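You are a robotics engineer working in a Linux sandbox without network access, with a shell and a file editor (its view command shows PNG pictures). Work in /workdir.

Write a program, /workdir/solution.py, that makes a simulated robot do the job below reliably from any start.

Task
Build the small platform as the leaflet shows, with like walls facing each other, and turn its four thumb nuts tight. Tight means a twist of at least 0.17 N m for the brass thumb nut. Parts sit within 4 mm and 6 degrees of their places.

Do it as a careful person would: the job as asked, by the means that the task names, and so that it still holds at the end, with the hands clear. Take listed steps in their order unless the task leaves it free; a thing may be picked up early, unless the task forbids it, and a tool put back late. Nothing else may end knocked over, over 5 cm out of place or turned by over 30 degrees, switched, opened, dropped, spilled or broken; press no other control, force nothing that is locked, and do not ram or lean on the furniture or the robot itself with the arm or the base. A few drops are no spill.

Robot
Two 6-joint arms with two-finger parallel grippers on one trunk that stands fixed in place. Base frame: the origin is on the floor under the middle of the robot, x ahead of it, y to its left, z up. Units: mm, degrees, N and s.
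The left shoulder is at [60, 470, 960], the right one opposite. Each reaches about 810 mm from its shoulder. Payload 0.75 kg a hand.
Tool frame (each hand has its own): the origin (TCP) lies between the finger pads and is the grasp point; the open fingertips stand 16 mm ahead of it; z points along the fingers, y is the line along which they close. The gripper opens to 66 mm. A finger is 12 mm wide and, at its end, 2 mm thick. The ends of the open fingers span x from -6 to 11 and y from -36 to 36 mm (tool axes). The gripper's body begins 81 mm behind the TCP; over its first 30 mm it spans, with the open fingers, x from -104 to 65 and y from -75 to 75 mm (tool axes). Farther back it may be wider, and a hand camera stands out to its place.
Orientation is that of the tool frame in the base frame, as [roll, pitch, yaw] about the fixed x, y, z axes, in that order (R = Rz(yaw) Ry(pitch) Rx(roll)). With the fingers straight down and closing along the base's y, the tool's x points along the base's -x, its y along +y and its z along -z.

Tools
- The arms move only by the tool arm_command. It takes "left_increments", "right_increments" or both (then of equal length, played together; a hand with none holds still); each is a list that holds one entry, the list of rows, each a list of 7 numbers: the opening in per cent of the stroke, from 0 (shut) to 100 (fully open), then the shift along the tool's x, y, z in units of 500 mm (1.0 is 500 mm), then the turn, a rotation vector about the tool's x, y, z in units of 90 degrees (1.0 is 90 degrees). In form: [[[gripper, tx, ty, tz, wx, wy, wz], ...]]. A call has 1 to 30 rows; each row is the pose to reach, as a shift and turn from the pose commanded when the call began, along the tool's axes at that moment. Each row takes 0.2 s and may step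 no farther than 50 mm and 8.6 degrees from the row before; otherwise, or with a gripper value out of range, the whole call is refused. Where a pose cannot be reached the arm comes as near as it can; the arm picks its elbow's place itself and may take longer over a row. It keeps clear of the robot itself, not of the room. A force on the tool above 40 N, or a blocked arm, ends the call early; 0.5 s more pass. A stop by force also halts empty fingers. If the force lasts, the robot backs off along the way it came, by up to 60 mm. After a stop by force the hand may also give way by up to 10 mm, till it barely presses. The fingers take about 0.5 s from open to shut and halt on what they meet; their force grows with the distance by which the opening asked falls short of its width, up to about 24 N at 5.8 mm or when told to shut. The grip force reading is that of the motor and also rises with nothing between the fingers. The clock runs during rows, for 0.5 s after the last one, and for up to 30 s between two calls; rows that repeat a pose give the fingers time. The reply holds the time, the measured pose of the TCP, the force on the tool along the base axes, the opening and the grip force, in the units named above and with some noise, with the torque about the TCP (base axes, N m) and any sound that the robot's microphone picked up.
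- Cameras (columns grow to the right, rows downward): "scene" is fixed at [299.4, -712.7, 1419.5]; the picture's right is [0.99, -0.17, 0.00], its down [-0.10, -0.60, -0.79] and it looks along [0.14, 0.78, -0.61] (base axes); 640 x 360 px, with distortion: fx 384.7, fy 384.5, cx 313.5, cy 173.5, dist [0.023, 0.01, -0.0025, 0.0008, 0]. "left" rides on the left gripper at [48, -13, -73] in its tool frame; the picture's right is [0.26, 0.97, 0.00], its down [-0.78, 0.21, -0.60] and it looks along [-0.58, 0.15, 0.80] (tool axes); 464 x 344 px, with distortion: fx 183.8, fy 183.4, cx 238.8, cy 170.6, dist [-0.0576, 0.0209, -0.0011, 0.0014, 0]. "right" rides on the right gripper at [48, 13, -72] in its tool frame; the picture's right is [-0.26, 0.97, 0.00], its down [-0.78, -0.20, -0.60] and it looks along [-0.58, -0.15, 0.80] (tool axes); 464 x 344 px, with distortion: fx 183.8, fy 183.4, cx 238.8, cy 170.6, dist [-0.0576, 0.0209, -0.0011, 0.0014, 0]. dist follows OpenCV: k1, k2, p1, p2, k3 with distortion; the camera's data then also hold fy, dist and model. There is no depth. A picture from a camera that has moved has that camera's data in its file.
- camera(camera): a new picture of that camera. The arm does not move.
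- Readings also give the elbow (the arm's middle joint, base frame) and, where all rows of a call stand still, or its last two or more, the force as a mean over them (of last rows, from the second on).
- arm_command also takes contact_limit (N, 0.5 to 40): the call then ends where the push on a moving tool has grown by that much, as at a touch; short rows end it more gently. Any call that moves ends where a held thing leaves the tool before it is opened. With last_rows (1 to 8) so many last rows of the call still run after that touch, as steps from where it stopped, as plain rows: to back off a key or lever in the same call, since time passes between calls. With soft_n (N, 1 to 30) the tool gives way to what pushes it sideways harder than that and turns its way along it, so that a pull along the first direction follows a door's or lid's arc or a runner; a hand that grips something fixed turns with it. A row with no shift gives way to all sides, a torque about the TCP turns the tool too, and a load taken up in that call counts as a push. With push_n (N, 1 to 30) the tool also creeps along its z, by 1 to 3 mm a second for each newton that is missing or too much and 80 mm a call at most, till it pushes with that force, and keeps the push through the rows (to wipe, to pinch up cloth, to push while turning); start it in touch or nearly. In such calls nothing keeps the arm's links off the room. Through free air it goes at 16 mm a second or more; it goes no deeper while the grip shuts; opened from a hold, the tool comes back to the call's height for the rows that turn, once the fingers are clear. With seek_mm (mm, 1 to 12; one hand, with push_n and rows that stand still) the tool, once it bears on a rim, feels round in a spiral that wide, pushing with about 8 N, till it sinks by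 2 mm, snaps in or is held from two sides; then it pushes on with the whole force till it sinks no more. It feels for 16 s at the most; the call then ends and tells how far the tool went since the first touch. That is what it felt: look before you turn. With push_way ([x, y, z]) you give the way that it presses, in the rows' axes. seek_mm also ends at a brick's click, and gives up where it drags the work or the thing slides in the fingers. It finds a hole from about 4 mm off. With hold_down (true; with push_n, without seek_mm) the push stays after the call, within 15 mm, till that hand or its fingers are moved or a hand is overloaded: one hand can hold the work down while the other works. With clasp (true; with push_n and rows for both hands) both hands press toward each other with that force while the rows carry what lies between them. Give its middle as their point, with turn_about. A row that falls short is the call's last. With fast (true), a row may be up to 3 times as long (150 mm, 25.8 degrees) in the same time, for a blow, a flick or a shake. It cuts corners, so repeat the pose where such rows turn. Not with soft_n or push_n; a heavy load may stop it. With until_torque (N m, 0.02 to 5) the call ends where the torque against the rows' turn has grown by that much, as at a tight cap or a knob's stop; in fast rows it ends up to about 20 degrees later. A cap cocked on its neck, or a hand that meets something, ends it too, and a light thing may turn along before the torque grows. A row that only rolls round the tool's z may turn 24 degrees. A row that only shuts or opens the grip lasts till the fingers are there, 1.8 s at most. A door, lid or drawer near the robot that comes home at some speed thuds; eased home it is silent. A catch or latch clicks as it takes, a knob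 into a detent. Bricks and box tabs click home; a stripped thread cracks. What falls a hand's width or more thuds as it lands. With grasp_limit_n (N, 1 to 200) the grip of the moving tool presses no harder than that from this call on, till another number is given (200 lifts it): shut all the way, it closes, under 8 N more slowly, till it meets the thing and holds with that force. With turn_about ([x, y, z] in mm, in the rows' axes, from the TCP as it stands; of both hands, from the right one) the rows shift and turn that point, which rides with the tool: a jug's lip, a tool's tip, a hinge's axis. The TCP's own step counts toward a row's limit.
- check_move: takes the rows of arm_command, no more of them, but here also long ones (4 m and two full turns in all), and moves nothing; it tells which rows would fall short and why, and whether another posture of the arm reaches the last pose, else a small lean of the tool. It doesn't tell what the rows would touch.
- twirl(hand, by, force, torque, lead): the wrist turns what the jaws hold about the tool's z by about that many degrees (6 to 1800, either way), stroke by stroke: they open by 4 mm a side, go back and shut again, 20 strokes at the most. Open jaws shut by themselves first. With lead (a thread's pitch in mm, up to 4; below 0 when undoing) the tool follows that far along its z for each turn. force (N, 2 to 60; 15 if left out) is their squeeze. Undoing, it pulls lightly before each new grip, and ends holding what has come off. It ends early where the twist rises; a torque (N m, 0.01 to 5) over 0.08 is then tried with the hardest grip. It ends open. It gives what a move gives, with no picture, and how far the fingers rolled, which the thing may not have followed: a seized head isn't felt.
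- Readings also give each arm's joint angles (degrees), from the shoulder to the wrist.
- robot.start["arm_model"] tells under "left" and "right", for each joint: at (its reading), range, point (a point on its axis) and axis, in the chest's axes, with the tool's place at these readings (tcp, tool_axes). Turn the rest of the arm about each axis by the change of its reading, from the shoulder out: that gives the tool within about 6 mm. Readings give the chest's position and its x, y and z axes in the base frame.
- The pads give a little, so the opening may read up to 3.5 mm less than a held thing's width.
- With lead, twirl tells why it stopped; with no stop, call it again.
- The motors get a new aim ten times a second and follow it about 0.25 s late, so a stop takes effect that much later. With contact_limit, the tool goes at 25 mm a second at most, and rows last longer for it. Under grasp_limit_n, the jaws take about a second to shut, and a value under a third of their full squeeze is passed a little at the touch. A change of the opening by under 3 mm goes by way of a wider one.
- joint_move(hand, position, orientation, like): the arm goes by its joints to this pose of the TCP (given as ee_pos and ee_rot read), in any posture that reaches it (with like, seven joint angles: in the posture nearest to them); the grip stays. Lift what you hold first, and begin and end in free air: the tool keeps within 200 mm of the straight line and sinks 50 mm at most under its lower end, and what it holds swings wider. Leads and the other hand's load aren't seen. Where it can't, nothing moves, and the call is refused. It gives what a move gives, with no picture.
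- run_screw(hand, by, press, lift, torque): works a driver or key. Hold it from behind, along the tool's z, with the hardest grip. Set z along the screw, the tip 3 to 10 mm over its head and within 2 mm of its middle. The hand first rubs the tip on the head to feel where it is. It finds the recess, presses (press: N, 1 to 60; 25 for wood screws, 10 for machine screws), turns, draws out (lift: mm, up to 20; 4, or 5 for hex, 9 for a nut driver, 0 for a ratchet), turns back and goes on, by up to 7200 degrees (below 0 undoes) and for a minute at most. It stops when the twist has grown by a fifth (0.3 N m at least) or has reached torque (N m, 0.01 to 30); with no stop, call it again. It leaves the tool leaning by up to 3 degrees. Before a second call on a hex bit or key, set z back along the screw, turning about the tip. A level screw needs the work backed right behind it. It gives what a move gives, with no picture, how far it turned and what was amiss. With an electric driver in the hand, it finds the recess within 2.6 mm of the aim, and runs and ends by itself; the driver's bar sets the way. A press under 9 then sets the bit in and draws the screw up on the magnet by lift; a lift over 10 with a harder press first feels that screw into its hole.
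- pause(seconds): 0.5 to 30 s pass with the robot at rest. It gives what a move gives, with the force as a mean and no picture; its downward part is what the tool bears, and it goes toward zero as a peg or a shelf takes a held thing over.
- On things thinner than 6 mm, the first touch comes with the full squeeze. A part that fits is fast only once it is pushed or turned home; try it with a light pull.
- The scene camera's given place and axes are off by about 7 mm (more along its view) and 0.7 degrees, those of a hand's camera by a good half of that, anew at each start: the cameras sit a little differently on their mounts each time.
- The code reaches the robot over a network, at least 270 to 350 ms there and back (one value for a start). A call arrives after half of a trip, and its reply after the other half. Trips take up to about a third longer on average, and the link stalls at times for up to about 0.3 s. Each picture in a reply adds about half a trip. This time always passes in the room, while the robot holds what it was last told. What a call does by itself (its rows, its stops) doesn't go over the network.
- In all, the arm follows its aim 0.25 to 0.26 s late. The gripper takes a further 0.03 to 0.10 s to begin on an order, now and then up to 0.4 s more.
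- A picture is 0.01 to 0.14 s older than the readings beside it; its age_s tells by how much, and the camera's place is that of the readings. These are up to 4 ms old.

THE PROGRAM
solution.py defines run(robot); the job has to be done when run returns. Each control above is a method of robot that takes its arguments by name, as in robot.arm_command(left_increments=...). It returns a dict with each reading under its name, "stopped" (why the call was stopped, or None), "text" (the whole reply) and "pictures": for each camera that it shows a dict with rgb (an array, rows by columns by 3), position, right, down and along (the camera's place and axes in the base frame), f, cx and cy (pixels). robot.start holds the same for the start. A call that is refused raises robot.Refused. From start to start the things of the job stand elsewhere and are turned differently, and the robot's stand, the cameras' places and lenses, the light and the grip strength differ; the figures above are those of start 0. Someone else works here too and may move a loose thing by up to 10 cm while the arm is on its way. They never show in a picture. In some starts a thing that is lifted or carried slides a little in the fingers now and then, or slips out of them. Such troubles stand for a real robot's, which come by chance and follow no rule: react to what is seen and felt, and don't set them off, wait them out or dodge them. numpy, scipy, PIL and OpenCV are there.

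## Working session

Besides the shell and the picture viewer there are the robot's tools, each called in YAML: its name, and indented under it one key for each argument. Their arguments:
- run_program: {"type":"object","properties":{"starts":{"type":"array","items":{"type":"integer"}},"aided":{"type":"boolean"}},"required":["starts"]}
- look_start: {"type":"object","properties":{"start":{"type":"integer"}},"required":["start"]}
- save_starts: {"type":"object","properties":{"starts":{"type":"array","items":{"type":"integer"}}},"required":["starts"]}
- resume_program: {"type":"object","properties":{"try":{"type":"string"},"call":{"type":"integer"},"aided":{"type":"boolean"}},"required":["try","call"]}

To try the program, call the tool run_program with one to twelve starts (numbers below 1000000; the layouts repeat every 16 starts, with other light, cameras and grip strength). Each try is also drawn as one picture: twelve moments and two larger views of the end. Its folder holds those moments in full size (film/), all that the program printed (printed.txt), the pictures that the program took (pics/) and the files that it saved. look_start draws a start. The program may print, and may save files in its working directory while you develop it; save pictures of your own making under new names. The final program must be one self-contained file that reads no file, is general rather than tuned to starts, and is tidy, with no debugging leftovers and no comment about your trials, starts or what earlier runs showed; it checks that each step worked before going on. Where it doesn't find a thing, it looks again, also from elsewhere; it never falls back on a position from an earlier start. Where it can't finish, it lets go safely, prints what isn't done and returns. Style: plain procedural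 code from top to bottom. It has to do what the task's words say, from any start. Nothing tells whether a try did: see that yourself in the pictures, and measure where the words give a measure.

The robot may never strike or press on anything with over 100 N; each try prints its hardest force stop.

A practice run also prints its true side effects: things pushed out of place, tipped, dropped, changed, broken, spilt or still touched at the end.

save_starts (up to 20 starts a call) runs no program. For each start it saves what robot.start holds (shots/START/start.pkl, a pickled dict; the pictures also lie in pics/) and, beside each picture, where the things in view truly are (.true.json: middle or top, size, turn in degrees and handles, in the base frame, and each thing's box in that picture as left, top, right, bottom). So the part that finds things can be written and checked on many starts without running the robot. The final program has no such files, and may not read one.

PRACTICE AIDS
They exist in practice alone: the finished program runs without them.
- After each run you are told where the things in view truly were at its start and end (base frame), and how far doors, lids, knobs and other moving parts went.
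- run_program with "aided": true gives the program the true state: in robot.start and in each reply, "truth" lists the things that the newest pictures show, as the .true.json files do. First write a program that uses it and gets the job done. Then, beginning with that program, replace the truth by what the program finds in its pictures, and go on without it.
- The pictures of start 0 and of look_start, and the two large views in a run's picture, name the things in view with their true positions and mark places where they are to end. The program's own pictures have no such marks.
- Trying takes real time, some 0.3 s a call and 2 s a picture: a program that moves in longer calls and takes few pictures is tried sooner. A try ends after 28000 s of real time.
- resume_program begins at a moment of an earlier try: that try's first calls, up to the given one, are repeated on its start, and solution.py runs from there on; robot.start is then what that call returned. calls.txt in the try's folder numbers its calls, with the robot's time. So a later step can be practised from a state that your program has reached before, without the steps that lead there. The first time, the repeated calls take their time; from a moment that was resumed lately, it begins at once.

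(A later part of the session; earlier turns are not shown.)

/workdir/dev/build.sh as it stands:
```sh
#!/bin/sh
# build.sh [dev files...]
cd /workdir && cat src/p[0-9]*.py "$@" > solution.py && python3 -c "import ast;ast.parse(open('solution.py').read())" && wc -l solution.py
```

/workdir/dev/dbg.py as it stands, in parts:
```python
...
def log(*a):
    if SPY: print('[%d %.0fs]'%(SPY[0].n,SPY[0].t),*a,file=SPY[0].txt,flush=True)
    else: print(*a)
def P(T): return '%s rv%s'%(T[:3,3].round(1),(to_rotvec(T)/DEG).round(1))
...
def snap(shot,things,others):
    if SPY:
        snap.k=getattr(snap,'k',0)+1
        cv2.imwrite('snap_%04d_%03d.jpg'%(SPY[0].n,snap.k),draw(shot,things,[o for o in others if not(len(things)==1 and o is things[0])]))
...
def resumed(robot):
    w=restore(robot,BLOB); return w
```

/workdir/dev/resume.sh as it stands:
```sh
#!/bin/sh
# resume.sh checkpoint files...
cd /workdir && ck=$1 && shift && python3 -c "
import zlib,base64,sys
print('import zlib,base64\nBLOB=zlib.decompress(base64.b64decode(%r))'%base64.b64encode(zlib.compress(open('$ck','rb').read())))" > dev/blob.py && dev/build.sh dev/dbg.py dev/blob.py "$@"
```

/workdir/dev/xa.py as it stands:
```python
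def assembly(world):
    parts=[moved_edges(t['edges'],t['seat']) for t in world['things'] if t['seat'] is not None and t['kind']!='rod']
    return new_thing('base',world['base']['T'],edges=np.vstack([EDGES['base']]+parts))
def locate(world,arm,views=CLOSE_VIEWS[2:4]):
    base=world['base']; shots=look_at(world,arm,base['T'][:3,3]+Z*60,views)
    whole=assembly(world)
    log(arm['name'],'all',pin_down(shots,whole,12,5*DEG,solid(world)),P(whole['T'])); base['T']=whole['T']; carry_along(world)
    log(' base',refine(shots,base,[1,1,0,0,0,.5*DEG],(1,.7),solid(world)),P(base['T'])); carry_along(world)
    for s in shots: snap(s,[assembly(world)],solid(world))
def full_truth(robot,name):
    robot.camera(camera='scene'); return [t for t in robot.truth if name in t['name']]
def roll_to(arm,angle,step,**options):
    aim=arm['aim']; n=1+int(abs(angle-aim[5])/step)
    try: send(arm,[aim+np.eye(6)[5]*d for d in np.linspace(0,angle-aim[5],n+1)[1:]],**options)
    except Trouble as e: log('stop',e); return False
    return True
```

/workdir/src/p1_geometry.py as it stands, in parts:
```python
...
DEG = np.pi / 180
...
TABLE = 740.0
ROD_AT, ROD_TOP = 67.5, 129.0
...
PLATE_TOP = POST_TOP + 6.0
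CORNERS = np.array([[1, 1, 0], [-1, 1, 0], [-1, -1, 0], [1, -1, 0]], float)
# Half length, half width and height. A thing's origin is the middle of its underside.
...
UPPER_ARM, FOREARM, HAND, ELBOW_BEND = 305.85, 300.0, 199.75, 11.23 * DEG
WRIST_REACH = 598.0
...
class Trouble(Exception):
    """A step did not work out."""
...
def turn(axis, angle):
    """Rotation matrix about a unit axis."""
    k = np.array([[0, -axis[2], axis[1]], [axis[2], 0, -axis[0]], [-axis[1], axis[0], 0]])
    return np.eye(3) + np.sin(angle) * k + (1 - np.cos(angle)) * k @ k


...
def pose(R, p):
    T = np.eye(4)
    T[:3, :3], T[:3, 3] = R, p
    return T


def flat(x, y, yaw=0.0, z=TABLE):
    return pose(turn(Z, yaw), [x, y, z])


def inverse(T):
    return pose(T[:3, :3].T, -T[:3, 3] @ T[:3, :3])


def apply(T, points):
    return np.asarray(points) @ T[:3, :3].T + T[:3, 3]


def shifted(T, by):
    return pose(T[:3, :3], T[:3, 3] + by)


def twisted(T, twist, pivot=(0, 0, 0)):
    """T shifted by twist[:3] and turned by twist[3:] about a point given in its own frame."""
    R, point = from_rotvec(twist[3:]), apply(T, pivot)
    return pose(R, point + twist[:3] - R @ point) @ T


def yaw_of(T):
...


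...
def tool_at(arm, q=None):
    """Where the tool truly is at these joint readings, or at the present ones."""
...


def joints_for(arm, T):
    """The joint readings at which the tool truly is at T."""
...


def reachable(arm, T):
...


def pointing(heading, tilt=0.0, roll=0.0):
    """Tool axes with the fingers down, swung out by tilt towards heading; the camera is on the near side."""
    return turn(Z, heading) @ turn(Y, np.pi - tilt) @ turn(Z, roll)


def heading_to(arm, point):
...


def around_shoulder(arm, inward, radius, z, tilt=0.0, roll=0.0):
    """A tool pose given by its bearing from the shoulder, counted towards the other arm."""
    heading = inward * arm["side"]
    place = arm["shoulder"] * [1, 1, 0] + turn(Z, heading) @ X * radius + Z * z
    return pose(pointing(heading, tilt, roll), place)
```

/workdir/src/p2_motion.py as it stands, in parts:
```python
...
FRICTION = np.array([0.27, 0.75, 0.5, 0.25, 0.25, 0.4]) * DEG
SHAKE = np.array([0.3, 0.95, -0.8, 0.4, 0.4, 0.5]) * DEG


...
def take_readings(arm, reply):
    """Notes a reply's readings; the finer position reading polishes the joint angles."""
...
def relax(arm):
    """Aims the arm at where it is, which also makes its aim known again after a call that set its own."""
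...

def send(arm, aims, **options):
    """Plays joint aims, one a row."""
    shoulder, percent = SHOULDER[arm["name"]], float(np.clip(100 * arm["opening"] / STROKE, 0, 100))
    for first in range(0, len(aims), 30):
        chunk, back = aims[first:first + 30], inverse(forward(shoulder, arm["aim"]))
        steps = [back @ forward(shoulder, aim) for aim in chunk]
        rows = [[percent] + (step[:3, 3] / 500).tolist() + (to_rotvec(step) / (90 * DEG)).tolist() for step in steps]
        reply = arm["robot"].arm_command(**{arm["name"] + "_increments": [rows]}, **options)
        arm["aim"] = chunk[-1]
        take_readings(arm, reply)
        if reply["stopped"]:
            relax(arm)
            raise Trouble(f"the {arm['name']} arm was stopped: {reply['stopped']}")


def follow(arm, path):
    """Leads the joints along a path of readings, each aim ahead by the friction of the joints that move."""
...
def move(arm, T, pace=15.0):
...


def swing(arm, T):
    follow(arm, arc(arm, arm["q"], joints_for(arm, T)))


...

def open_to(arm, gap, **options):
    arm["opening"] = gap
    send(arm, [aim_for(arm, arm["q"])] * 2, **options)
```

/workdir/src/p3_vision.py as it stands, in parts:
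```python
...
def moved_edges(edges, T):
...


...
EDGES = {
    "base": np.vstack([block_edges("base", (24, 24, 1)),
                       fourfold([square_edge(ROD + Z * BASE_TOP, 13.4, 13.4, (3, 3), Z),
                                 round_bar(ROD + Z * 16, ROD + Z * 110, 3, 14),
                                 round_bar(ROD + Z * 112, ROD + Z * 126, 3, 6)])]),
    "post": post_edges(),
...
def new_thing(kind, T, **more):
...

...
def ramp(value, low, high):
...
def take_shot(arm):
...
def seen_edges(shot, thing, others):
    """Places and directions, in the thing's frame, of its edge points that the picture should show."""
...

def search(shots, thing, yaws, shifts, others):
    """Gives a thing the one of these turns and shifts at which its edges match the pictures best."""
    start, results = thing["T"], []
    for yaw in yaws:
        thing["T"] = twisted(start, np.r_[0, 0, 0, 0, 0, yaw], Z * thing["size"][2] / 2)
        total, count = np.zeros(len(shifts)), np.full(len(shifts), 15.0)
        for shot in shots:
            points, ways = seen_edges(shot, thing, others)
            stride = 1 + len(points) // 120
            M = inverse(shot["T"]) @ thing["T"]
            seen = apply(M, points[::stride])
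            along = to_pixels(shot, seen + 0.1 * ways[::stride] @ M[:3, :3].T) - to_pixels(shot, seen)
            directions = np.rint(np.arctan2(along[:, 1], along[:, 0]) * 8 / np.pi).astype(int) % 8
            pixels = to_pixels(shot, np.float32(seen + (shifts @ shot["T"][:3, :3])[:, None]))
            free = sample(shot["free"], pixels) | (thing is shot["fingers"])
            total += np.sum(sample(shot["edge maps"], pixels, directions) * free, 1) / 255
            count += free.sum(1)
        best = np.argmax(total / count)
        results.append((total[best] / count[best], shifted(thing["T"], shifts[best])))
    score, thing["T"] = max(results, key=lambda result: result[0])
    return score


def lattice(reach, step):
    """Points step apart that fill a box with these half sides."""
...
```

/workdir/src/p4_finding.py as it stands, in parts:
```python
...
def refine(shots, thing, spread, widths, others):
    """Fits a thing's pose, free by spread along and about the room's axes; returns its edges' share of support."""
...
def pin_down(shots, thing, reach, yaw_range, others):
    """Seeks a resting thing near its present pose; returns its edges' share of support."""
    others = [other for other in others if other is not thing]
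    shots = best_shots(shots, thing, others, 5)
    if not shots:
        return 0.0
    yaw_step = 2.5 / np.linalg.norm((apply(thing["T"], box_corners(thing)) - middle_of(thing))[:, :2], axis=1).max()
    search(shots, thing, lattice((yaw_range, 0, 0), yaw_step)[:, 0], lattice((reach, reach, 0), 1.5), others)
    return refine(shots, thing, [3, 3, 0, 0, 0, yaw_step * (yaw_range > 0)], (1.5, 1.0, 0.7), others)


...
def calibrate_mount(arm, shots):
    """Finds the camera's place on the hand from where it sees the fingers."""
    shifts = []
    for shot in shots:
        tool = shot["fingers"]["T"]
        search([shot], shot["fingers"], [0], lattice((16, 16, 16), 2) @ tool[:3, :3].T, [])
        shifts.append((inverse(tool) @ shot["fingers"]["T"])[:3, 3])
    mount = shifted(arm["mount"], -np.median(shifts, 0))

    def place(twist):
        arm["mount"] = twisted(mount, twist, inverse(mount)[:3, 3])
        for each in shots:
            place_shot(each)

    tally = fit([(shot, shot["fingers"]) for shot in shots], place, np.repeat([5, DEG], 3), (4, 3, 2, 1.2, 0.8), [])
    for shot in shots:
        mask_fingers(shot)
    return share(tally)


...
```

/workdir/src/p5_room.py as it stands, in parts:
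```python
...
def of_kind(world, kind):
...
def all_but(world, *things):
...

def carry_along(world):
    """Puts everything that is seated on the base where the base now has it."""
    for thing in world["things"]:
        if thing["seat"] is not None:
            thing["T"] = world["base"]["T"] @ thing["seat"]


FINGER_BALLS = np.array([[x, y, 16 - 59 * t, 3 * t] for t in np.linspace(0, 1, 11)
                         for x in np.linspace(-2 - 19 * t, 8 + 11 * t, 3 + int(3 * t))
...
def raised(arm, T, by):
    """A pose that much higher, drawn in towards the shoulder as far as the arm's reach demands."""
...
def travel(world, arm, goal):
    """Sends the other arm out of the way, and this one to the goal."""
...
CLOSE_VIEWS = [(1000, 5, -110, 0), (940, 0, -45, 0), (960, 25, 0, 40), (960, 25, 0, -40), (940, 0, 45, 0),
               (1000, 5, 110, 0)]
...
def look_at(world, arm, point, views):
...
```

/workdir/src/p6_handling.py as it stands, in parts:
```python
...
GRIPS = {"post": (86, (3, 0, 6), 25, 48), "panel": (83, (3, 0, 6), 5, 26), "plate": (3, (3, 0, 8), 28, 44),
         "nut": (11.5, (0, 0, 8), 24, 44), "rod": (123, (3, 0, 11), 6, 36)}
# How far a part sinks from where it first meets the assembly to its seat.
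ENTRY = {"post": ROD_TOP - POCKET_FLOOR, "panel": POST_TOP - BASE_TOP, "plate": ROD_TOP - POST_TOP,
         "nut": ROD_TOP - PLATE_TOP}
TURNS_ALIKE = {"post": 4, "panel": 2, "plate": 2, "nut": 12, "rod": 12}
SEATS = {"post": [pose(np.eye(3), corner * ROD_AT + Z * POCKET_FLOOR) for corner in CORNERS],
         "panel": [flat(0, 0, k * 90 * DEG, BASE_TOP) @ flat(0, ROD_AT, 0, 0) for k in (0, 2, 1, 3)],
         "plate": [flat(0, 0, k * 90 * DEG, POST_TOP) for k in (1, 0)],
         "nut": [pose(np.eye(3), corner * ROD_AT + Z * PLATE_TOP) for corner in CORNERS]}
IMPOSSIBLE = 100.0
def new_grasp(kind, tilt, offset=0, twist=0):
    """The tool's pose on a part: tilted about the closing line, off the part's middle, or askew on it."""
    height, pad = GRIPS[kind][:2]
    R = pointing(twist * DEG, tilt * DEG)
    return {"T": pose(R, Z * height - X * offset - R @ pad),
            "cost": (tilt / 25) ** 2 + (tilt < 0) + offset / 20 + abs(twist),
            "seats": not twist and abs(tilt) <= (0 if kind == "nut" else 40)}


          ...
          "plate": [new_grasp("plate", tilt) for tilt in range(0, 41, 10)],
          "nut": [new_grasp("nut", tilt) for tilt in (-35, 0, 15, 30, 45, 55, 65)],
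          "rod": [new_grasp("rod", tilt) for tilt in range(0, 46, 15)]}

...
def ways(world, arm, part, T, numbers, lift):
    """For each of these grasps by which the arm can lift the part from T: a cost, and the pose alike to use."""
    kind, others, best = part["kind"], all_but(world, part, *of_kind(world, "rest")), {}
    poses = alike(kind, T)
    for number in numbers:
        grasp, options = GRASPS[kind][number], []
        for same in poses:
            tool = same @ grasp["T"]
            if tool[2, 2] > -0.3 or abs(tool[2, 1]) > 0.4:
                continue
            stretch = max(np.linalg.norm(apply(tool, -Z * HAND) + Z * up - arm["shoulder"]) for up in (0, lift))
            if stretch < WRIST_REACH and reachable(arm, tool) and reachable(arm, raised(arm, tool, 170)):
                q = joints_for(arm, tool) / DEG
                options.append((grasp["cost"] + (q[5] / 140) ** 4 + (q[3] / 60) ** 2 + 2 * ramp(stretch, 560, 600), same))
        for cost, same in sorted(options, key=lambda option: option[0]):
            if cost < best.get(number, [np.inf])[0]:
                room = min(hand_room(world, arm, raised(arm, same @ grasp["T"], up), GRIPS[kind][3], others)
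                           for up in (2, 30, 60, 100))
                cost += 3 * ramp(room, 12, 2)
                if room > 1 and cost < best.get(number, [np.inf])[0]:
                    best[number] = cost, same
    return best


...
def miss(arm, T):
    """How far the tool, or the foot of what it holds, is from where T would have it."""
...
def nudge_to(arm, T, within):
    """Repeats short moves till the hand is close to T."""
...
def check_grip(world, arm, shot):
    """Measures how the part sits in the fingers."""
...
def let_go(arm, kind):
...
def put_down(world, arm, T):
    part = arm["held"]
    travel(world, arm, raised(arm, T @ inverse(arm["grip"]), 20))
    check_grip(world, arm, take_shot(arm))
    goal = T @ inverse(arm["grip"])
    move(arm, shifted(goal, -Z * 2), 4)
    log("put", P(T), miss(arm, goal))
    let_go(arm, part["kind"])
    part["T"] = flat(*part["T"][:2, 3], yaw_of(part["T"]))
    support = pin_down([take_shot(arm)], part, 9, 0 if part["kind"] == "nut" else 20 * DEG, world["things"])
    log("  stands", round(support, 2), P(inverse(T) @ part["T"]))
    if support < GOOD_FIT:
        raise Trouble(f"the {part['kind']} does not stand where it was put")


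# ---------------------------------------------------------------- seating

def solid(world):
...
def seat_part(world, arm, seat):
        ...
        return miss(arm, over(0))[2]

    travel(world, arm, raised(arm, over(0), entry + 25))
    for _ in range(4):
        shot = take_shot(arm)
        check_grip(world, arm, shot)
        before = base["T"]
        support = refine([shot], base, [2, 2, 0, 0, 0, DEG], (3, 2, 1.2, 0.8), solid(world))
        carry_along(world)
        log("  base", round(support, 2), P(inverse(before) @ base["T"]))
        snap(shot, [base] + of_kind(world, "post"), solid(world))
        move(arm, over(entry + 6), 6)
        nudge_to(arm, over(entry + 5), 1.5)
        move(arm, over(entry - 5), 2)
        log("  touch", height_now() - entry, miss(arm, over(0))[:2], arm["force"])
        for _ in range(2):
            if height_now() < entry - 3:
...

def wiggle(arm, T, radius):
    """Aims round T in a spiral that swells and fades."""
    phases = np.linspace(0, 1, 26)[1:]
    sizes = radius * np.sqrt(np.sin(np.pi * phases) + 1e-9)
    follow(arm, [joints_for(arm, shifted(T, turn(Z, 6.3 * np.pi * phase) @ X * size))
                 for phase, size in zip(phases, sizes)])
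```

```bash
cd /workdir; R=runs/019_start9; cat $R/log.txt | grep -v CHECKP | cut -c1-200
```

```text
[388 737s] (array([ 0.74,  0.01, 19.96]), [105.0, 28.0])
[391 742s] fwd 59.39999999999999 [0.11 0.03 0.07] [ 1.5 -2.9 -0.1] 22.2 (array([ 0.27, -0.15, 20.49]), [105.0, 173.0])
[394 746s] back (array([ 0.04, -0.35, 21.15]), [105.0, 173.0])
[395 748s]   nudge [-0.29  1.33 -1.09]
[396 749s]   nudge [-1.02  2.48 -1.39]
[397 750s]   nudge [-0.23  1.29 -0.18]
[399 751s] shut 22.5 31.2 (array([-1.05,  0.05, 18.53]), [105.0, 172.0])
[401 753s] step -15.8 -16.1 tq 0.08 [-0.5  0.4 -0.8] 22.5 (array([-1.27,  0.06, 18.65]), [105.0, 168.0])
[403 755s] step -11.8 -12.0 tq 0.10 [ 0.2 -0.1 -0.7] 22.6 (array([-1.05,  0.05, 18.48]), [105.0, 164.0])
[405 756s] step -7.8 -8.1 tq 0.11 [ 1.  -2.3  0.2] 22.6 (array([-1.28,  0.05, 18.67]), [105.0, 160.0])
[407 758s] step -3.8 -4.2 tq 0.09 [-0.5 -0.4  0.1] 22.6 (array([-1.18,  0.14, 18.61]), [105.0, 156.0])
[409 760s] step 0.2 -0.5 tq 0.06 [-0.5 -1.  -0.9] 22.6 (array([-1.14, -0.  , 18.44]), [105.0, 152.0])
[411 761s] step 4.2 3.7 tq 0.10 [-0.2 -0.2 -0.3] 22.6 (array([-1.2 , -0.01, 18.58]), [105.0, 148.0])
[413 763s] step 8.2 7.6 tq 0.07 [-0.4 -0.5 -0.8] 22.6 (array([-1.64,  0.19, 19.04]), [105.0, 144.0])
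[415 765s] step 12.2 11.7 tq 0.05 [ 0.  -0.8  0.2] 22.6 (array([-1.57,  0.14, 19.04]), [105.0, 140.0])
[417 766s] step 16.2 15.7 tq 0.09 [ 1.1 -2.8 -0.4] 22.6 (array([-1.4 ,  0.06, 18.8 ]), [105.0, 136.0])
[419 768s] step 20.2 19.4 tq 0.10 [ 0.1 -2.5 -0.4] 22.6 (array([-1.59,  0.08, 18.91]), [105.0, 132.0])
[421 770s] step 24.2 23.9 tq 0.08 [ 0.5 -1.7 -0.1] 22.6 (array([-1.71,  0.06, 19.11]), [105.0, 128.0])
[423 771s] step 28.2 27.6 tq 0.13 [-0.4 -0.7 -0.1] 22.6 (array([-1.64,  0.  , 19.01]), [105.0, 124.0])
[425 773s] step 32.2 31.8 tq 0.18 [ 0.3 -1.7 -0.3] 22.6 (array([-1.12, -0.29, 18.39]), [105.0, 120.0])
[427 775s] step 36.2 35.6 tq 0.16 [ 0.8 -2.3 -0.5] 22.6 (array([-1.19, -0.3 , 18.31]), [105.0, 116.0])
[430 778s] back (array([-1.62, -1.01, 18.69]), [105.0, 116.0])
[431 780s]   nudge [-0.24  0.54  0.31]
[433 781s] shut 22.7 30.4 (array([-0.77,  0.01, 19.24]), [105.0, 116.0])
[435 782s] step -17.3 -17.8 tq 0.18 [ 1.1 -3.4 -0.4] 22.7 (array([-1.06,  0.05, 19.56]), [105.0, 114.0])
[437 784s] step -15.3 -15.6 tq 0.16 [-0.4  0.3 -0.3] 22.7 (array([-1.23,  0.17, 19.84]), [105.0, 112.0])
[439 786s] step -13.3 -13.9 tq 0.17 [ 0.9 -3.8  0. ] 22.7 (array([-1.24,  0.19, 19.87]), [105.0, 110.0])
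[441 788s] step -11.3 -12.0 tq 0.19 [ 0.6 -2.1  0.2] 22.7 (array([-1.3 ,  0.19, 19.89]), [105.0, 109.0])
[443 789s] step -9.3 -9.9 tq 0.19 [-0.1 -1.  -0.7] 22.7 (array([-1.29,  0.13, 19.84]), [105.0, 107.0])
[445 791s] step -7.3 -7.7 tq 0.20 [ 0.4 -2.6 -0.9] 22.7 (array([-1.25,  0.08, 19.75]), [105.0, 104.0])
[447 792s] step -5.3 -6.0 tq 0.23 [ 1.  -3.6  0.7] 22.7 (array([-1.49,  0.12, 20.11]), [105.0, 103.0])
[449 794s] step -3.3 -3.7 tq 0.23 [ 0.4 -2.1  0.3] 22.8 (array([-1.59,  0.21, 20.19]), [105.0, 101.0])
[451 796s] step -1.3 -2.2 tq 0.24 [-0.1 -0.7 -0.9] 22.8 (array([-1.97,  0.12, 20.35]), [105.0, 101.0])
[453 797s] step 0.7 0.0 tq 0.17 [-0.1 -0.6 -0.1] 22.7 (array([-2.38,  0.12, 20.41]), [105.0, 100.0])
[455 799s] step 2.7 2.4 tq 0.06 [-0.7  0.  -0.5] 22.8 (array([-2.77,  0.09, 20.36]), [104.0, 100.0])
[457 801s] step 4.7 4.2 tq 0.17 [-1.2  1.1 -0.8] 22.7 (array([-3.11, -0.01, 20.26]), [104.0, 100.0])
[459 802s] step 6.7 5.9 tq 0.12 [-0.7 -0.7 -0.2] 22.4 (array([-2.91,  0.11, 20.25]), [104.0, 100.0])
[461 804s] step 8.7 8.2 tq 0.11 [-1.  0. -1.] 22.3 (array([-3.53,  0.15, 20.55]), [104.0, 100.0])
[464 807s] back (array([-2.87, -1.39, 20.09]), [104.0, 100.0])
[465 809s]   nudge [-0.47  0.64 -0.58]
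[467 811s] shut 22.3 30.9 (array([-0.49,  0.21, 19.79]), [104.0, 100.0])
[469 812s] step -17.8 -18.4 tq 0.12 [ 1.6 -4.   1.4] 22.3 (array([-0.42,  0.19, 19.82]), [104.0, 100.0])
[471 814s] step -15.8 -16.3 tq 0.24 [ 0.3 -1.2  1.9] 22.0 (array([-0.59,  0.14, 19.87]), [104.0, 100.0])
[473 816s] step -13.8 -14.6 tq 0.24 [ 1.6 -3.1  2.4] 22.0 (array([-0.69,  0.17, 19.87]), [104.0, 99.0])
[475 817s] step -11.8 -12.5 tq 0.33 [-0.1 -1.4  0.4] 22.0 (array([-0.84,  0.28, 19.92]), [104.0, 98.0])
[477 819s] step -9.8 -10.5 tq 0.31 [-0.4 -1.4 -0.2] 22.3 (array([-0.88,  0.21, 19.74]), [104.0, 96.0])
[479 820s] step -7.8 -8.4 tq 0.32 [ 1.  -1.4  0.2] 22.3 (array([-1.07,  0.21, 19.73]), [104.0, 95.0])
[481 822s] step -5.8 -6.4 tq 0.35 [ 0.3 -0.9  0. ] 22.3 (array([-0.97,  0.18, 19.4 ]), [104.0, 94.0])
[483 824s] step -3.8 -4.4 tq 0.30 [ 0.2 -0.8 -0.3] 22.3 (array([-1.13,  0.15, 19.28]), [104.0, 93.0])
[485 825s] step -1.8 -2.5 tq 0.30 [-0.4  0.1 -0.6] 22.3 (array([-1.38,  0.12, 19.15]), [104.0, 93.0])
[487 827s] step 0.2 -0.5 tq 0.28 [-0.2 -1.2 -0.8] 22.3 (array([-1.35,  0.01, 18.74]), [104.0, 93.0])
[489 829s] step 2.2 1.5 tq 0.23 [ 0.   0.1 -0.7] 22.6 (array([-1.98,  0.07, 18.89]), [104.0, 92.0])
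[491 830s] step 4.2 3.4 tq 0.32 [-0.9  1.7  3.8] 22.7 (array([-1.91,  0.09, 18.59]), [104.0, 92.0])
[493 832s] step 6.2 5.6 tq 0.33 [-1.7  1.   2.1] 22.7 (array([-2.43,  0.07, 18.63]), [104.0, 91.0])
[495 834s] step 8.2 7.9 tq 0.22 [-2.4  2.7  0.9] 22.6 (array([-2.89,  0.14, 18.75]), [104.0, 91.0])
[498 837s] back (array([-2.76, -1.79, 18.39]), [104.0, 91.0])
[499 839s]   nudge [0.63 1.96 0.01]
[500 840s]   nudge [0.52 0.29 0.22]
[502 841s] shut 23.1 31.2 (array([-0.26, -0.05, 19.32]), [104.0, 91.0])
[504 843s] step -18.0 -18.5 tq 0.18 [-0.1 -2.2 -0.3] 23.1 (array([-0.46,  0.06, 19.64]), [104.0, 91.0])
[506 844s] step -16.0 -16.5 tq 0.14 [ 1.6 -2.9  0.7] 22.7 (array([-0.74,  0.05, 19.92]), [104.0, 91.0])
[508 846s] step -14.0 -14.2 tq 0.15 [ 0.4 -2.6  0.4] 22.6 (array([-0.94,  0.12, 20.18]), [104.0, 91.0])
[510 848s] step -12.0 -12.2 tq -0.04 [ 0.5 -0.9  0.4] 22.3 (array([-1.  ,  0.13, 20.08]), [104.0, 91.0])
[512 849s] step -10.0 -10.4 tq 0.15 [-0.1 -1.5 -0.5] 22.2 (array([-1.41,  0.07, 20.05]), [104.0, 91.0])
[514 851s] step -8.0 -8.5 tq 0.19 [ 0.2 -1.7  0.1] 22.4 (array([-1.71,  0.09, 20.19]), [104.0, 91.0])
[516 853s] step -6.0 -6.4 tq 0.20 [-1.2 -0.7  1. ] 22.4 (array([-2.17,  0.15, 20.26]), [104.0, 91.0])
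[518 854s] step -4.0 -4.5 tq 0.30 [ 0.7 -1.   0. ] 22.3 (array([-1.77,  0.13, 20.13]), [104.0, 91.0])
[520 856s] step -2.0 -2.5 tq 0.33 [-0.2  0.2  0. ] 22.3 (array([-2.08,  0.18, 20.17]), [104.0, 90.0])
[522 858s] step -0.0 -0.6 tq 0.36 [ 0.1 -1.1  3.6] 22.4 (array([-1.51,  0.08, 19.77]), [104.0, 90.0])
[524 859s] step 2.0 1.4 tq 0.31 [-1.  -0.9 -0.4] 22.4 (array([-1.88,  0.09, 19.79]), [104.0, 90.0])
[526 861s] step 4.0 3.3 tq 0.33 [-1.4  1.5  2.7] 22.6 (array([-2.19,  0.23, 19.74]), [104.0, 89.0])
[528 863s] step 6.0 5.2 tq 0.31 [-0.6  1.7  2.5] 22.5 (array([-2.56,  0.17, 19.78]), [104.0, 89.0])
[530 864s] step 8.0 7.2 tq 0.30 [-2.   2.9  0.5] 22.5 (array([-3.14,  0.23, 20.07]), [104.0, 89.0])
[531 866s] END cpu 6
```

```bash
cd /workdir
cat > dev/x8.py <<'E'
def main(robot):
    world=resumed(robot); robot.n=392; base=world['base']; arm,R=world['arms']
    take_readings(arm,robot.start); relax(arm)
    nut=max(of_kind(world,'nut'),key=lambda t:t['T'][2,3])
    def see():
        s=take_shot(arm); sup=refine([s],nut,[1.5,1.5,1.5,0,0,0],(3,2,1.2,.8),[]); snap(s,[nut],[])
        return apply(inverse(tool_at(arm)),nut['T'][:3,3]),[(t['yaw']) for t in robot.truth if t['centre'][2]>800 and ('nut' in t['name'] or 'base' in t['name'])]
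    for k in range(8):
        open_to(arm,36); roll_to(arm,-40*DEG,23*DEG); tq=[]
        for a in (-32,-26,-20): roll_to(arm,a*DEG,23*DEG); tq.append(arm['torque'][2])
        log('back',tq,see())
        Rm=pointing(heading_to(arm,nut['T'][:3,3]),0,-20*DEG+arm['offsets'][5])
        goal=pose(Rm,np.r_[nut['T'][:2,3],TABLE+PLATE_TOP+16+(3 if k%2 else 6)]-Rm[:,0]*3)
        nudge_to(arm,goal,1.5)
        open_to(arm,0); log('shut',arm['gap'],robot.last['left_grip_force'],see())
        tq=[]
        for j in range(6):
            roll_to(arm,arm['aim'][5]+6*DEG,23*DEG); tq.append(arm['torque'][2])
        log(np.array(tq),arm['force'],arm['gap'],see())
    r=robot.pause(seconds=2); log(r['text']); log(list(r))
    open_to(arm,34)
E
dev/resume.sh runs/018_start9/ck_0386_stroke.pkl dev/xa.py dev/x8.py
```

```text
1383 solution.py
```

resume_program:
  try: "019_start9"
  call: 392
  aided: true

```text
start 9: the program ran to its end; ended at 890 s after 135 calls; force stops 0; side effects: none; picture: runs/020_start9/film.png
truly, at the start (base frame, mm): platform base middle [386.0, 65.0, 805.0], turned 106.0 degrees; slotted post middle [557.0, -198.0, 790.0], turned 131.0 degrees; slotted post middle [519.0, -90.0, 790.0], turned -142.0 degrees; slotted post middle [434.0, -76.0, 790.0], turned 82.0 degrees; slotted post middle [405.0, -122.0, 790.0], turned 176.0 degrees; white wall panel middle [414.0, 397.0, 795.0], turned -18.0 degrees; black wall panel middle [402.0, 359.0, 795.0], turned -18.0 degrees; black wall panel middle [377.0, 283.0, 795.0], turned -18.0 degrees; white wall panel middle [390.0, 321.0, 795.0], turned -18.0 degrees; top plate middle [345.0, -339.0, 759.0], turned -81.0 degrees; brass thumb nut middle [271.0, 208.0, 748.0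], turned -91.0 degrees; brass thumb nut middle [526.0, 212.0, 748.0], turned 154.0 degrees; brass thumb nut middle [480.0, -177.0, 748.0], turned 92.0 degrees; brass thumb nut middle [327.0, -146.0, 748.0], turned -57.0 degrees; panel rack middle [396.0, 340.0, 755.0], turned -108.0 degrees; leaflet middle [726.0, 55.0, 873.0], turned -89.0 degrees
truly, at the end (base frame, mm): platform base middle [384.0, 66.0, 805.0], turned 105.0 degrees; slotted post middle [337.0, -17.0, 800.0], turned -166.0 degrees; slotted post middle [302.0, 114.0, 800.0], turned -75.0 degrees; slotted post middle [433.0, 149.0, 800.0], turned -165.0 degrees; white wall panel middle [368.0, 131.0, 801.0], turned 14.0 degrees; black wall panel middle [450.0, 82.0, 801.0], turned -75.0 degrees; white wall panel middle [403.0, 0.0, 801.0], turned 15.0 degrees; top plate middle [384.0, 67.0, 853.0], turned 15.0 degrees; brass thumb nut middle [302.0, 114.0, 864.0], turned 88.0 degrees; brass thumb nut middle [480.0, -177.0, 748.0], turned 92.0 degrees; brass thumb nut middle [327.0, -146.0, 748.0], turned -57.0 degrees; panel rack middle [396.0, 340.0, 755.0], turned -108.0 degrees; plate rest middle [345.0, -339.0, 748.0], turned -81.0 degrees; leaflet middle [726.0, 55.0, 873.0], turned -89.0 degrees
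```

```bash
cd /workdir; R=runs/020_start9; cat $R/log.txt | grep -v CHECKP | sed 's/np.float64//g' | cut -c1-300
```

```text
[399 752s] back [(0.04), (0.06), (0.05)] (array([ 0.61, -0.57, 20.92]), [105.0, 173.0])
[400 754s]   nudge [-0.26 -0.05 -1.16]
[402 755s] shut 22.5 31.0 (array([ 2.73, -0.06, 20.15]), [105.0, 172.0])
[409 762s] [0.12 0.1  0.07 0.05 0.06 0.11] [-0.8 -0.8 -0.6] 22.5 (array([ 2.77, -0.19, 19.99]), [105.0, 136.0])
[415 768s] back [(0.08), (0.09), (0.06)] (array([ 2.38,  0.45, 20.23]), [105.0, 136.0])
[416 770s]   nudge [ 0.67 -0.96  1.15]
[418 771s] shut 22.2 31.1 (array([ 3.75, -0.06, 18.83]), [105.0, 136.0])
[425 778s] [0.11 0.1  0.16 0.2  0.2  0.23] [-1.4 -0.2  0.1] 22.2 (array([ 3.61, -0.07, 19.11]), [105.0, 100.0])
[431 785s] back [(0.07), (0.1), (0.05)] (array([ 3.01,  1.71, 19.71]), [105.0, 100.0])
[432 787s]   nudge [-0.5   2.27 -0.17]
[433 789s]   nudge [ 0.67 -0.72  0.14]
[435 790s] shut 22.5 31.2 (array([ 3.84,  0.03, 22.22]), [105.0, 100.0])
[442 797s] [0.29 0.32 0.33 0.24 0.17 0.1 ] [-0.7  0.   0. ] 22.3 (array([ 3.7 , -0.04, 22.08]), [105.0, 91.0])
[448 803s] back [(0.04), (0.04), (0.08)] (array([ 3.82,  1.88, 21.9 ]), [105.0, 91.0])
[449 806s]   nudge [ 0.94 -0.03 -1.46]
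[451 807s] shut 22.9 31.3 (array([ 3.15, -0.05, 17.26]), [105.0, 91.0])
[458 814s] [0.1  0.2  0.4  0.3  0.22 0.13] [-0.2 -1.6  0.6] 22.9 (array([ 2.85,  0.1 , 17.89]), [105.0, 91.0])
[464 820s] back [(0.06), (0.07), (0.1)] (array([ 2.72,  1.66, 18.01]), [105.0, 91.0])
[465 822s]   nudge [-0.4   0.37  0.64]
[467 824s] shut 22.8 31.1 (array([ 2.63, -0.08, 22.84]), [105.0, 90.0])
[474 830s] [0.13 0.18 0.32 0.3  0.27 0.14] [ 1.2 -1.8  0.3] 22.5 (array([ 3.01, -0.12, 22.75]), [105.0, 90.0])
[480 837s] back [(0.05), (0.09), (0.06)] (array([ 2.67,  1.76, 22.49]), [105.0, 90.0])
[481 839s]   nudge [ 2.23  0.95 -0.26]
[482 840s]   nudge [-2.16  0.79 -0.27]
[483 842s]   nudge [-0.52 -0.57  0.04]
[485 843s] shut 23.0 31.6 (array([ 2.57,  0.04, 19.05]), [105.0, 90.0])
[492 850s] [0.12 0.16 0.35 0.3  0.21 0.13] [-1.9 -0.9 -1. ] 22.9 (array([ 2.21,  0.07, 19.19]), [105.0, 89.0])
[498 857s] back [(0.03), (0.05), (0.05)] (array([ 2.24,  1.64, 19.17]), [105.0, 89.0])
[499 859s]   nudge [-0.71  1.33  0.12]
[500 860s]   nudge [-0.94 -0.21 -1.25]
[502 862s] shut 22.6 31.3 (array([ 2.37,  0.07, 21.04]), [105.0, 89.0])
[509 868s] [0.18 0.14 0.31 0.32 0.2  0.12] [-1.1 -0.3 -0.1] 22.5 (array([ 2.34,  0.07, 21.01]), [105.0, 88.0])
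[515 875s] back [(0.04), (0.04), (0.06)] (array([ 2.24,  2.28, 21.22]), [105.0, 88.0])
[516 877s]   nudge [-0.14 -0.14 -1.06]
[518 878s] shut 22.8 31.1 (array([ 2.44,  0.09, 18.12]), [105.0, 89.0])
[525 885s] [0.17 0.14 0.28 0.33 0.22 0.13] [-0.4 -1.2  0.1] 22.7 (array([ 2.76,  0.06, 18.14]), [105.0, 88.0])
[526 889s] t: 888.7
left_ee_pos: [303.1, 112.1, 872.3]
left_ee_rot: [-180.0, -0.2, 108.4]
left_wrist_force: [-1.2, -0.8, -0.5]
left_mean force: [-0.47, -0.82, 0.0]
left_ft_torque: [-0.1, 0.01, 0.08]
left_finger_gap: 22.7
left_grip_force: 30.5
left_joint angles: [55.9, 22.4, 0.0, 96.0, -0.1, 61.8, -15.7]
left_elbow: [157.1, 329.1, 1212.1]
right_ee_pos: [285.2, -480.4, 1050.9]
right_ee_rot: [-175.8, 0.0, -174.5]
right_wrist_force: [-0.3, 0.7, 1.1]
right_mean force: [0.04, -0.01, 0.06]
right_ft_torque: [0.01, 0.01, 0.01]
right_finger_gap: 39.3
right_grip_force: 0.0
right_joint angles: [1.0, -25.6, 0.0, 116.8, -4.2, 88.6, -4.4]
right_elbow: [-16.0, -472.8, 1253.4]
chest position: [-0.1, 0.1, 960.0]
chest axes: [[1.0, 0.0, 0.0], [0.0, 1.0, 0.0], [0.0, 0.0, 1.0]]
[526 889s] ['stopped', 'text', 't', 'left_ee_pos', 'left_ee_rot', 'left_wrist_force', 'left_mean force', 'left_ft_torque', 'left_finger_gap', 'left_grip_force', 'left_joint angles', 'left_elbow', 'right_ee_pos', 'right_ee_rot', 'right_wrist_force', 'right_mean force', 'right_ft_torque', 'right_finge
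[527 890s] END cpu 2
```

```bash
cd /workdir
cp -r src src_ctx2
python3 - <<'E'
def sub(p,a,b,n=1):
    s=open(p).read(); assert a in s,(p,a); open(p,'w').write(s.replace(a,b) if n==0 else s.replace(a,b,n))
def cut(p,a,b,new=''):
    s=open(p).read(); i=s.index(a); j=s.index(b,i) if b else len(s); open(p,'w').write(s[:i]+new+s[j:])
p='src/p1_geometry.py'
sub(p,'def pointing(','''def stretch(arm, T):
    """How far the wrist is from the shoulder."""
    return np.linalg.norm(apply(T, -Z * HAND) - arm["shoulder"])


def pointing(''')
sub(p,'def around_shoulder(','''def hand_on(arm, point, pad, roll=0.0):
    """The most upright tool pose that brings a point of the pads to a point in the room."""
    for tilt in range(60):
        R = pointing(heading_to(arm, point), tilt * DEG, roll)
        if stretch(arm, pose(R, point - R @ pad)) < WRIST_REACH:
            break
    return pose(R, point - R @ pad)


def around_shoulder(''')
p='src/p2_motion.py'
sub(p,'SHAKE = np.array([0.3, 0.95, -0.8, 0.4, 0.4, 0.5]) * DEG\n','')
cut(p,'def swing(','def open_to','''def wiggle(arm, T, radius):
    """Aims round T in a spiral that swells and fades."""
    phases = np.linspace(0, 1, 26)[1:]
    sizes = radius * np.sqrt(np.sin(np.pi * phases) + 1e-9)
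    follow(arm, [joints_for(arm, shifted(T, turn(Z, 6.3 * np.pi * phase) @ X * size))
                 for phase, size in zip(phases, sizes)])


def roll_by(arm, angle):
    """Turns the last joint alone."""
    steps = np.linspace(0, angle, 2 + int(abs(angle) / (23 * DEG)))[1:]
    send(arm, [arm["aim"] + np.eye(6)[5] * step for step in steps])


''')
sub(p,'def send(arm, aims, **options):','def send(arm, aims):')
sub(p,'[rows]}, **options)','[rows]})')
sub(p,'def open_to(arm, gap, **options):','def open_to(arm, gap):')
sub(p,'* 2, **options)','* 2)')
p='src/p3_vision.py'
cut(p,'def search(','        total, count','''def search(shots, thing, turns, shifts, others):
    """Gives a thing the one of these turns and shifts at which its edges match the pictures best."""
    start, results = thing["T"], []
    for rotvec in turns:
        thing["T"] = twisted(start, np.r_[0, 0, 0, rotvec], Z * thing["size"][2] / 2)
''')
sub(p,'''    score, thing["T"] = max(results, key=lambda result: result[0])
    return score
''','''    thing["T"] = max(results, key=lambda result: result[0])[1]
''')
p='src/p4_finding.py'
sub(p,'''    search(shots, thing, lattice((yaw_range, 0, 0), yaw_step)[:, 0], lattice((reach, reach, 0), 1.5), others)
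''','''    shifts = lattice((reach, reach, 0), 1.5 if reach < 50 else 3)
    search(shots, thing, lattice((0, 0, yaw_range), yaw_step), shifts, others)
''')
sub(p,'shot["fingers"], [0], lattice','shot["fingers"], [Z * 0], lattice')
p='src/p6_handling.py'
cut(p,'\n# ---------------------------------------------------------------- seating',None)
sub(p,'''"nut": (11.5, (0, 0, 8), 24, 44), "rod": (123, (3, 0, 11), 6, 36)}''','''"nut": (8, (3, 0, 12), 24, 44)}''')
sub(p,'''"nut": ROD_TOP - PLATE_TOP}''','''"nut": ROD_TOP - THREAD_TOP}''')
sub(p,', "nut": 12, "rod": 12}',', "nut": 12}')
sub(p,'corner * ROD_AT + Z * PLATE_TOP','corner * ROD_AT + Z * THREAD_TOP')
sub(p,'''"seats": not twist and abs(tilt) <= (0 if kind == "nut" else 40)}''','''"seats": not twist and abs(tilt) <= 40}''')
sub(p,'''(-35, 0, 15, 30, 45, 55, 65)],
          "rod": [new_grasp("rod", tilt) for tilt in range(0, 46, 15)]}''','''(-45, -25, 0, 12, 24, 36, 45, 55, 65)]}''')
cut(p,'            stretch = max(','        for cost, same in sorted','''            span = max(stretch(arm, tool), stretch(arm, shifted(tool, Z * lift)))
            if span < WRIST_REACH and reachable(arm, tool) and reachable(arm, raised(arm, tool, 170)):
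                q = joints_for(arm, tool) / DEG
                options.append((grasp["cost"] + (q[5] / 140) ** 4 + (q[3] / 60) ** 2 + 2 * ramp(span, 560, 600), same))
''')
sub(p,'part["T"] = flat(*part["T"][:2, 3], yaw_of(part["T"]))','part["T"] = shifted(T, (part["T"] - T)[:3, 3] * [1, 1, 0])')
sub('src/p1_geometry.py','CORNERS =','THREAD_TOP = PLATE_TOP + 6.0\nCORNERS =')
E
git -C /workdir status >/dev/null 2>&1 || echo nogit
mv src/p7_plan.py src/p8_plan.py
cat > src/p7_seating.py <<'E'

# ---------------------------------------------------------------- watching the assembly

def solid(world):
    return all_but(world, *of_kind(world, "rod"))


def seated(world, *kinds):
    return [thing for thing in world["things"] if thing["seat"] is not None and thing["kind"] in kinds]


def assembly(world):
    """The base with all that is seated on it, as one thing."""
    edges = [moved_edges(part["edges"], part["seat"]) for part in seated(world, *SEATS)]
    return new_thing("base", world["base"]["T"], edges=np.vstack([EDGES["base"]] + edges))


def nearest_free_arm(world, point):
    return min(world["arms"], key=lambda arm: np.linalg.norm(point - arm["shoulder"]) + 1000 * bool(arm["held"]))


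def locate_base(world, arm):
    """Measures where the assembly stands, seeking wider if it is not where it was; returns the pictures."""
    shots = []
    for views, reach, yaw_range in ((CLOSE_VIEWS[1:4], 12, 6), (CLOSE_VIEWS[::5], 120, 45), (CLOSE_VIEWS, 120, 45)):
        shots += look_at(world, arm, world["base"]["T"][:3, 3] + Z * 60, views)
        whole = assembly(world)
        pin_down(shots, whole, reach, yaw_range * DEG, solid(world))
        before = world["base"]["T"]
        put_base(world, whole["T"])
        support = refine(shots, whole, [2, 2, 0, 0, 0, DEG], (1.5, 1.0, 0.7), solid(world))
        log("locate", arm["name"], len(shots), round(support, 2), P(whole["T"]), "moved", P(inverse(before) @ whole["T"]), true_place(whole))
        if support > 0.55:
            put_base(world, whole["T"])
            return shots
        for shot in shots: snap(shot, [whole], solid(world))
        put_base(world, before)
    raise Trouble("the base is not to be seen")


def inspect(world, arm, parts):
    """Looks whether these parts sit in their seats; one that does not counts as loose again."""
    shots = locate_base(world, arm)
    for part in parts:
        seat, others = part["T"], [other for other in solid(world) if other is not part]
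        search(shots, part, [Z * 0], lattice((0, 0, 11), 1) + Z * 10, others)
        support = refine(shots, part, [1, 1, 1, 0, 0, 0], (1.5, 1.0, 0.7), others)
        off = (part["T"] - seat)[:3, 3]
        log("inspect", part["kind"], round(support, 2), off, true_place(part))
        if support < 0.45 or np.linalg.norm(off) > 3:
            for shot in shots: snap(shot, [part], others)
            part["seat"] = None
            raise Trouble(f"a {part['kind']} does not sit in its place", part)
        part["T"] = seat


# ---------------------------------------------------------------- seating a part

def over_seat(world, arm, seat, height):
    """The tool pose that holds the part this high over a seat."""
    return shifted(world["base"]["T"] @ seat @ inverse(arm["grip"]), Z * height)


def height_over(world, arm, seat):
    return miss(arm, over_seat(world, arm, seat, 0))[2]


def take_aim(world, arm):
    """Measures the part in the fingers and, as far as the same picture shows it, the assembly below."""
    shot, whole = take_shot(arm), assembly(world)
    check_grip(world, arm, shot)
    count = len(seen_edges(shot, whole, solid(world))[0])
    support = refine([shot], whole, [1, 1, 0, 0, 0, 0.4 * DEG], (2, 1.2, 0.8), solid(world))
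    log("  base", count, round(support, 2), P(inverse(world["base"]["T"]) @ whole["T"]))
    snap(shot, [whole], solid(world))
    if count > 60 and support < 0.35:
        raise Trouble("the base is not where it was")
    if count > 60 and support > 0.5:
        put_base(world, whole["T"])


def find_entry(world, arm, seat):
    """Lowers the part onto rod or slots and feels about until it sinks in."""
    entry = ENTRY[arm["held"]["kind"]]
    for probe in [Z * 0] * 2 + [turn(Z, k * 144 * DEG) @ X * 2.2 for k in range(5)]:
        travel(world, arm, raised(arm, over_seat(world, arm, seat, 0), entry + 25))
        take_aim(world, arm)
        mouth = shifted(over_seat(world, arm, seat, entry), probe)
        if not reachable(arm, shifted(mouth, Z * 5)):
            break
        move(arm, shifted(mouth, Z * 6), 6)
        nudge_to(arm, shifted(mouth, Z * 4), 1.3)
        move(arm, shifted(mouth, -Z * 4), 2)
        log("  touch", miss(arm, mouth), arm["force"])
        for radius in (1.8, 3.0):
            if miss(arm, mouth)[2] > -2.5:
                wiggle(arm, shifted(mouth, -Z * 4.5), radius)
                log("  wiggle", miss(arm, mouth), arm["force"])
        if miss(arm, mouth)[2] < -1.5:
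            move(arm, shifted(mouth, -Z * 8), 2)
            check_grip(world, arm, take_shot(arm))
            log("  in", height_over(world, arm, seat) - entry, arm["force"])
            if height_over(world, arm, seat) < entry - 4:
                return
    raise Trouble(f"the {arm['held']['kind']} does not go in")


def push_home(world, arm, seat):
    """Slides the part down to its seat, easing it on where it catches."""
    catches = 0
    while catches < 5:
        height = height_over(world, arm, seat)
        depth = max(height - 35, 6) if height > 10 else -3
        move(arm, over_seat(world, arm, seat, depth), 5 if height > 10 else 2)
        log("  down", round(depth), miss(arm, over_seat(world, arm, seat, 0)), arm["force"])
        if height_over(world, arm, seat) > depth + 4.5:
            catches += 1
            wiggle(arm, over_seat(world, arm, seat, height_over(world, arm, seat) - 5), 1.5 + 0.4 * catches)
            log("  wiggle", miss(arm, over_seat(world, arm, seat, 0)), arm["force"])
        if depth < 0:
            check_grip(world, arm, take_shot(arm))
            if height_over(world, arm, seat) < 2.3:
                return
            catches += 0.5
    raise Trouble(f"the {arm['held']['kind']} does not go home")


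def seat_part(world, arm, seat):
    part = arm["held"]
    find_entry(world, arm, seat)
    push_home(world, arm, seat)
    part["seat"] = seat
    let_go(arm, part["kind"])
    put_base(world, world["base"]["T"])
    inspect(world, arm, [part])

E
python3 - <<'E'
def sub(p,a,b,n=1):
    s=open(p).read(); assert a in s,(p,a); open(p,'w').write(s.replace(a,b) if n==0 else s.replace(a,b,n))
def cut(p,a,b,new=''):
    s=open(p).read(); i=s.index(a); j=s.index(b,i) if b else len(s); open(p,'w').write(s[:i]+new+s[j:])
p='/workdir/src/p5_room.py'
cut(p,'def carry_along','FINGER_BALLS','''def put_base(world, T):
    """Notes a new pose of the base, and with it of everything that is seated on it."""
    world["base"]["T"] = T
    for thing in world["things"]:
        if thing["seat"] is not None:
            thing["T"] = T @ thing["seat"]


''')
sub(p,'carry_along(world)','put_base(world, base["T"])',0)
E
cat > dev/ed.py <<'E'
import os; os.chdir('/workdir')
def sub(p,a,b,n=1):
    p=_f(p); s=open(p).read(); assert a in s,(p,a); open(p,'w').write(s.replace(a,b) if n==0 else s.replace(a,b,n))
def cut(p,a,b,new=''):
    p=_f(p); s=open(p).read(); i=s.index(a); j=s.index(b,i) if b else len(s); open(p,'w').write(s[:i]+new+s[j:])
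def _f(p):
    import glob
    return glob.glob('src/p%s_*.py'%p)[0] if isinstance(p,int) else p
E
```

```text
nogit
```

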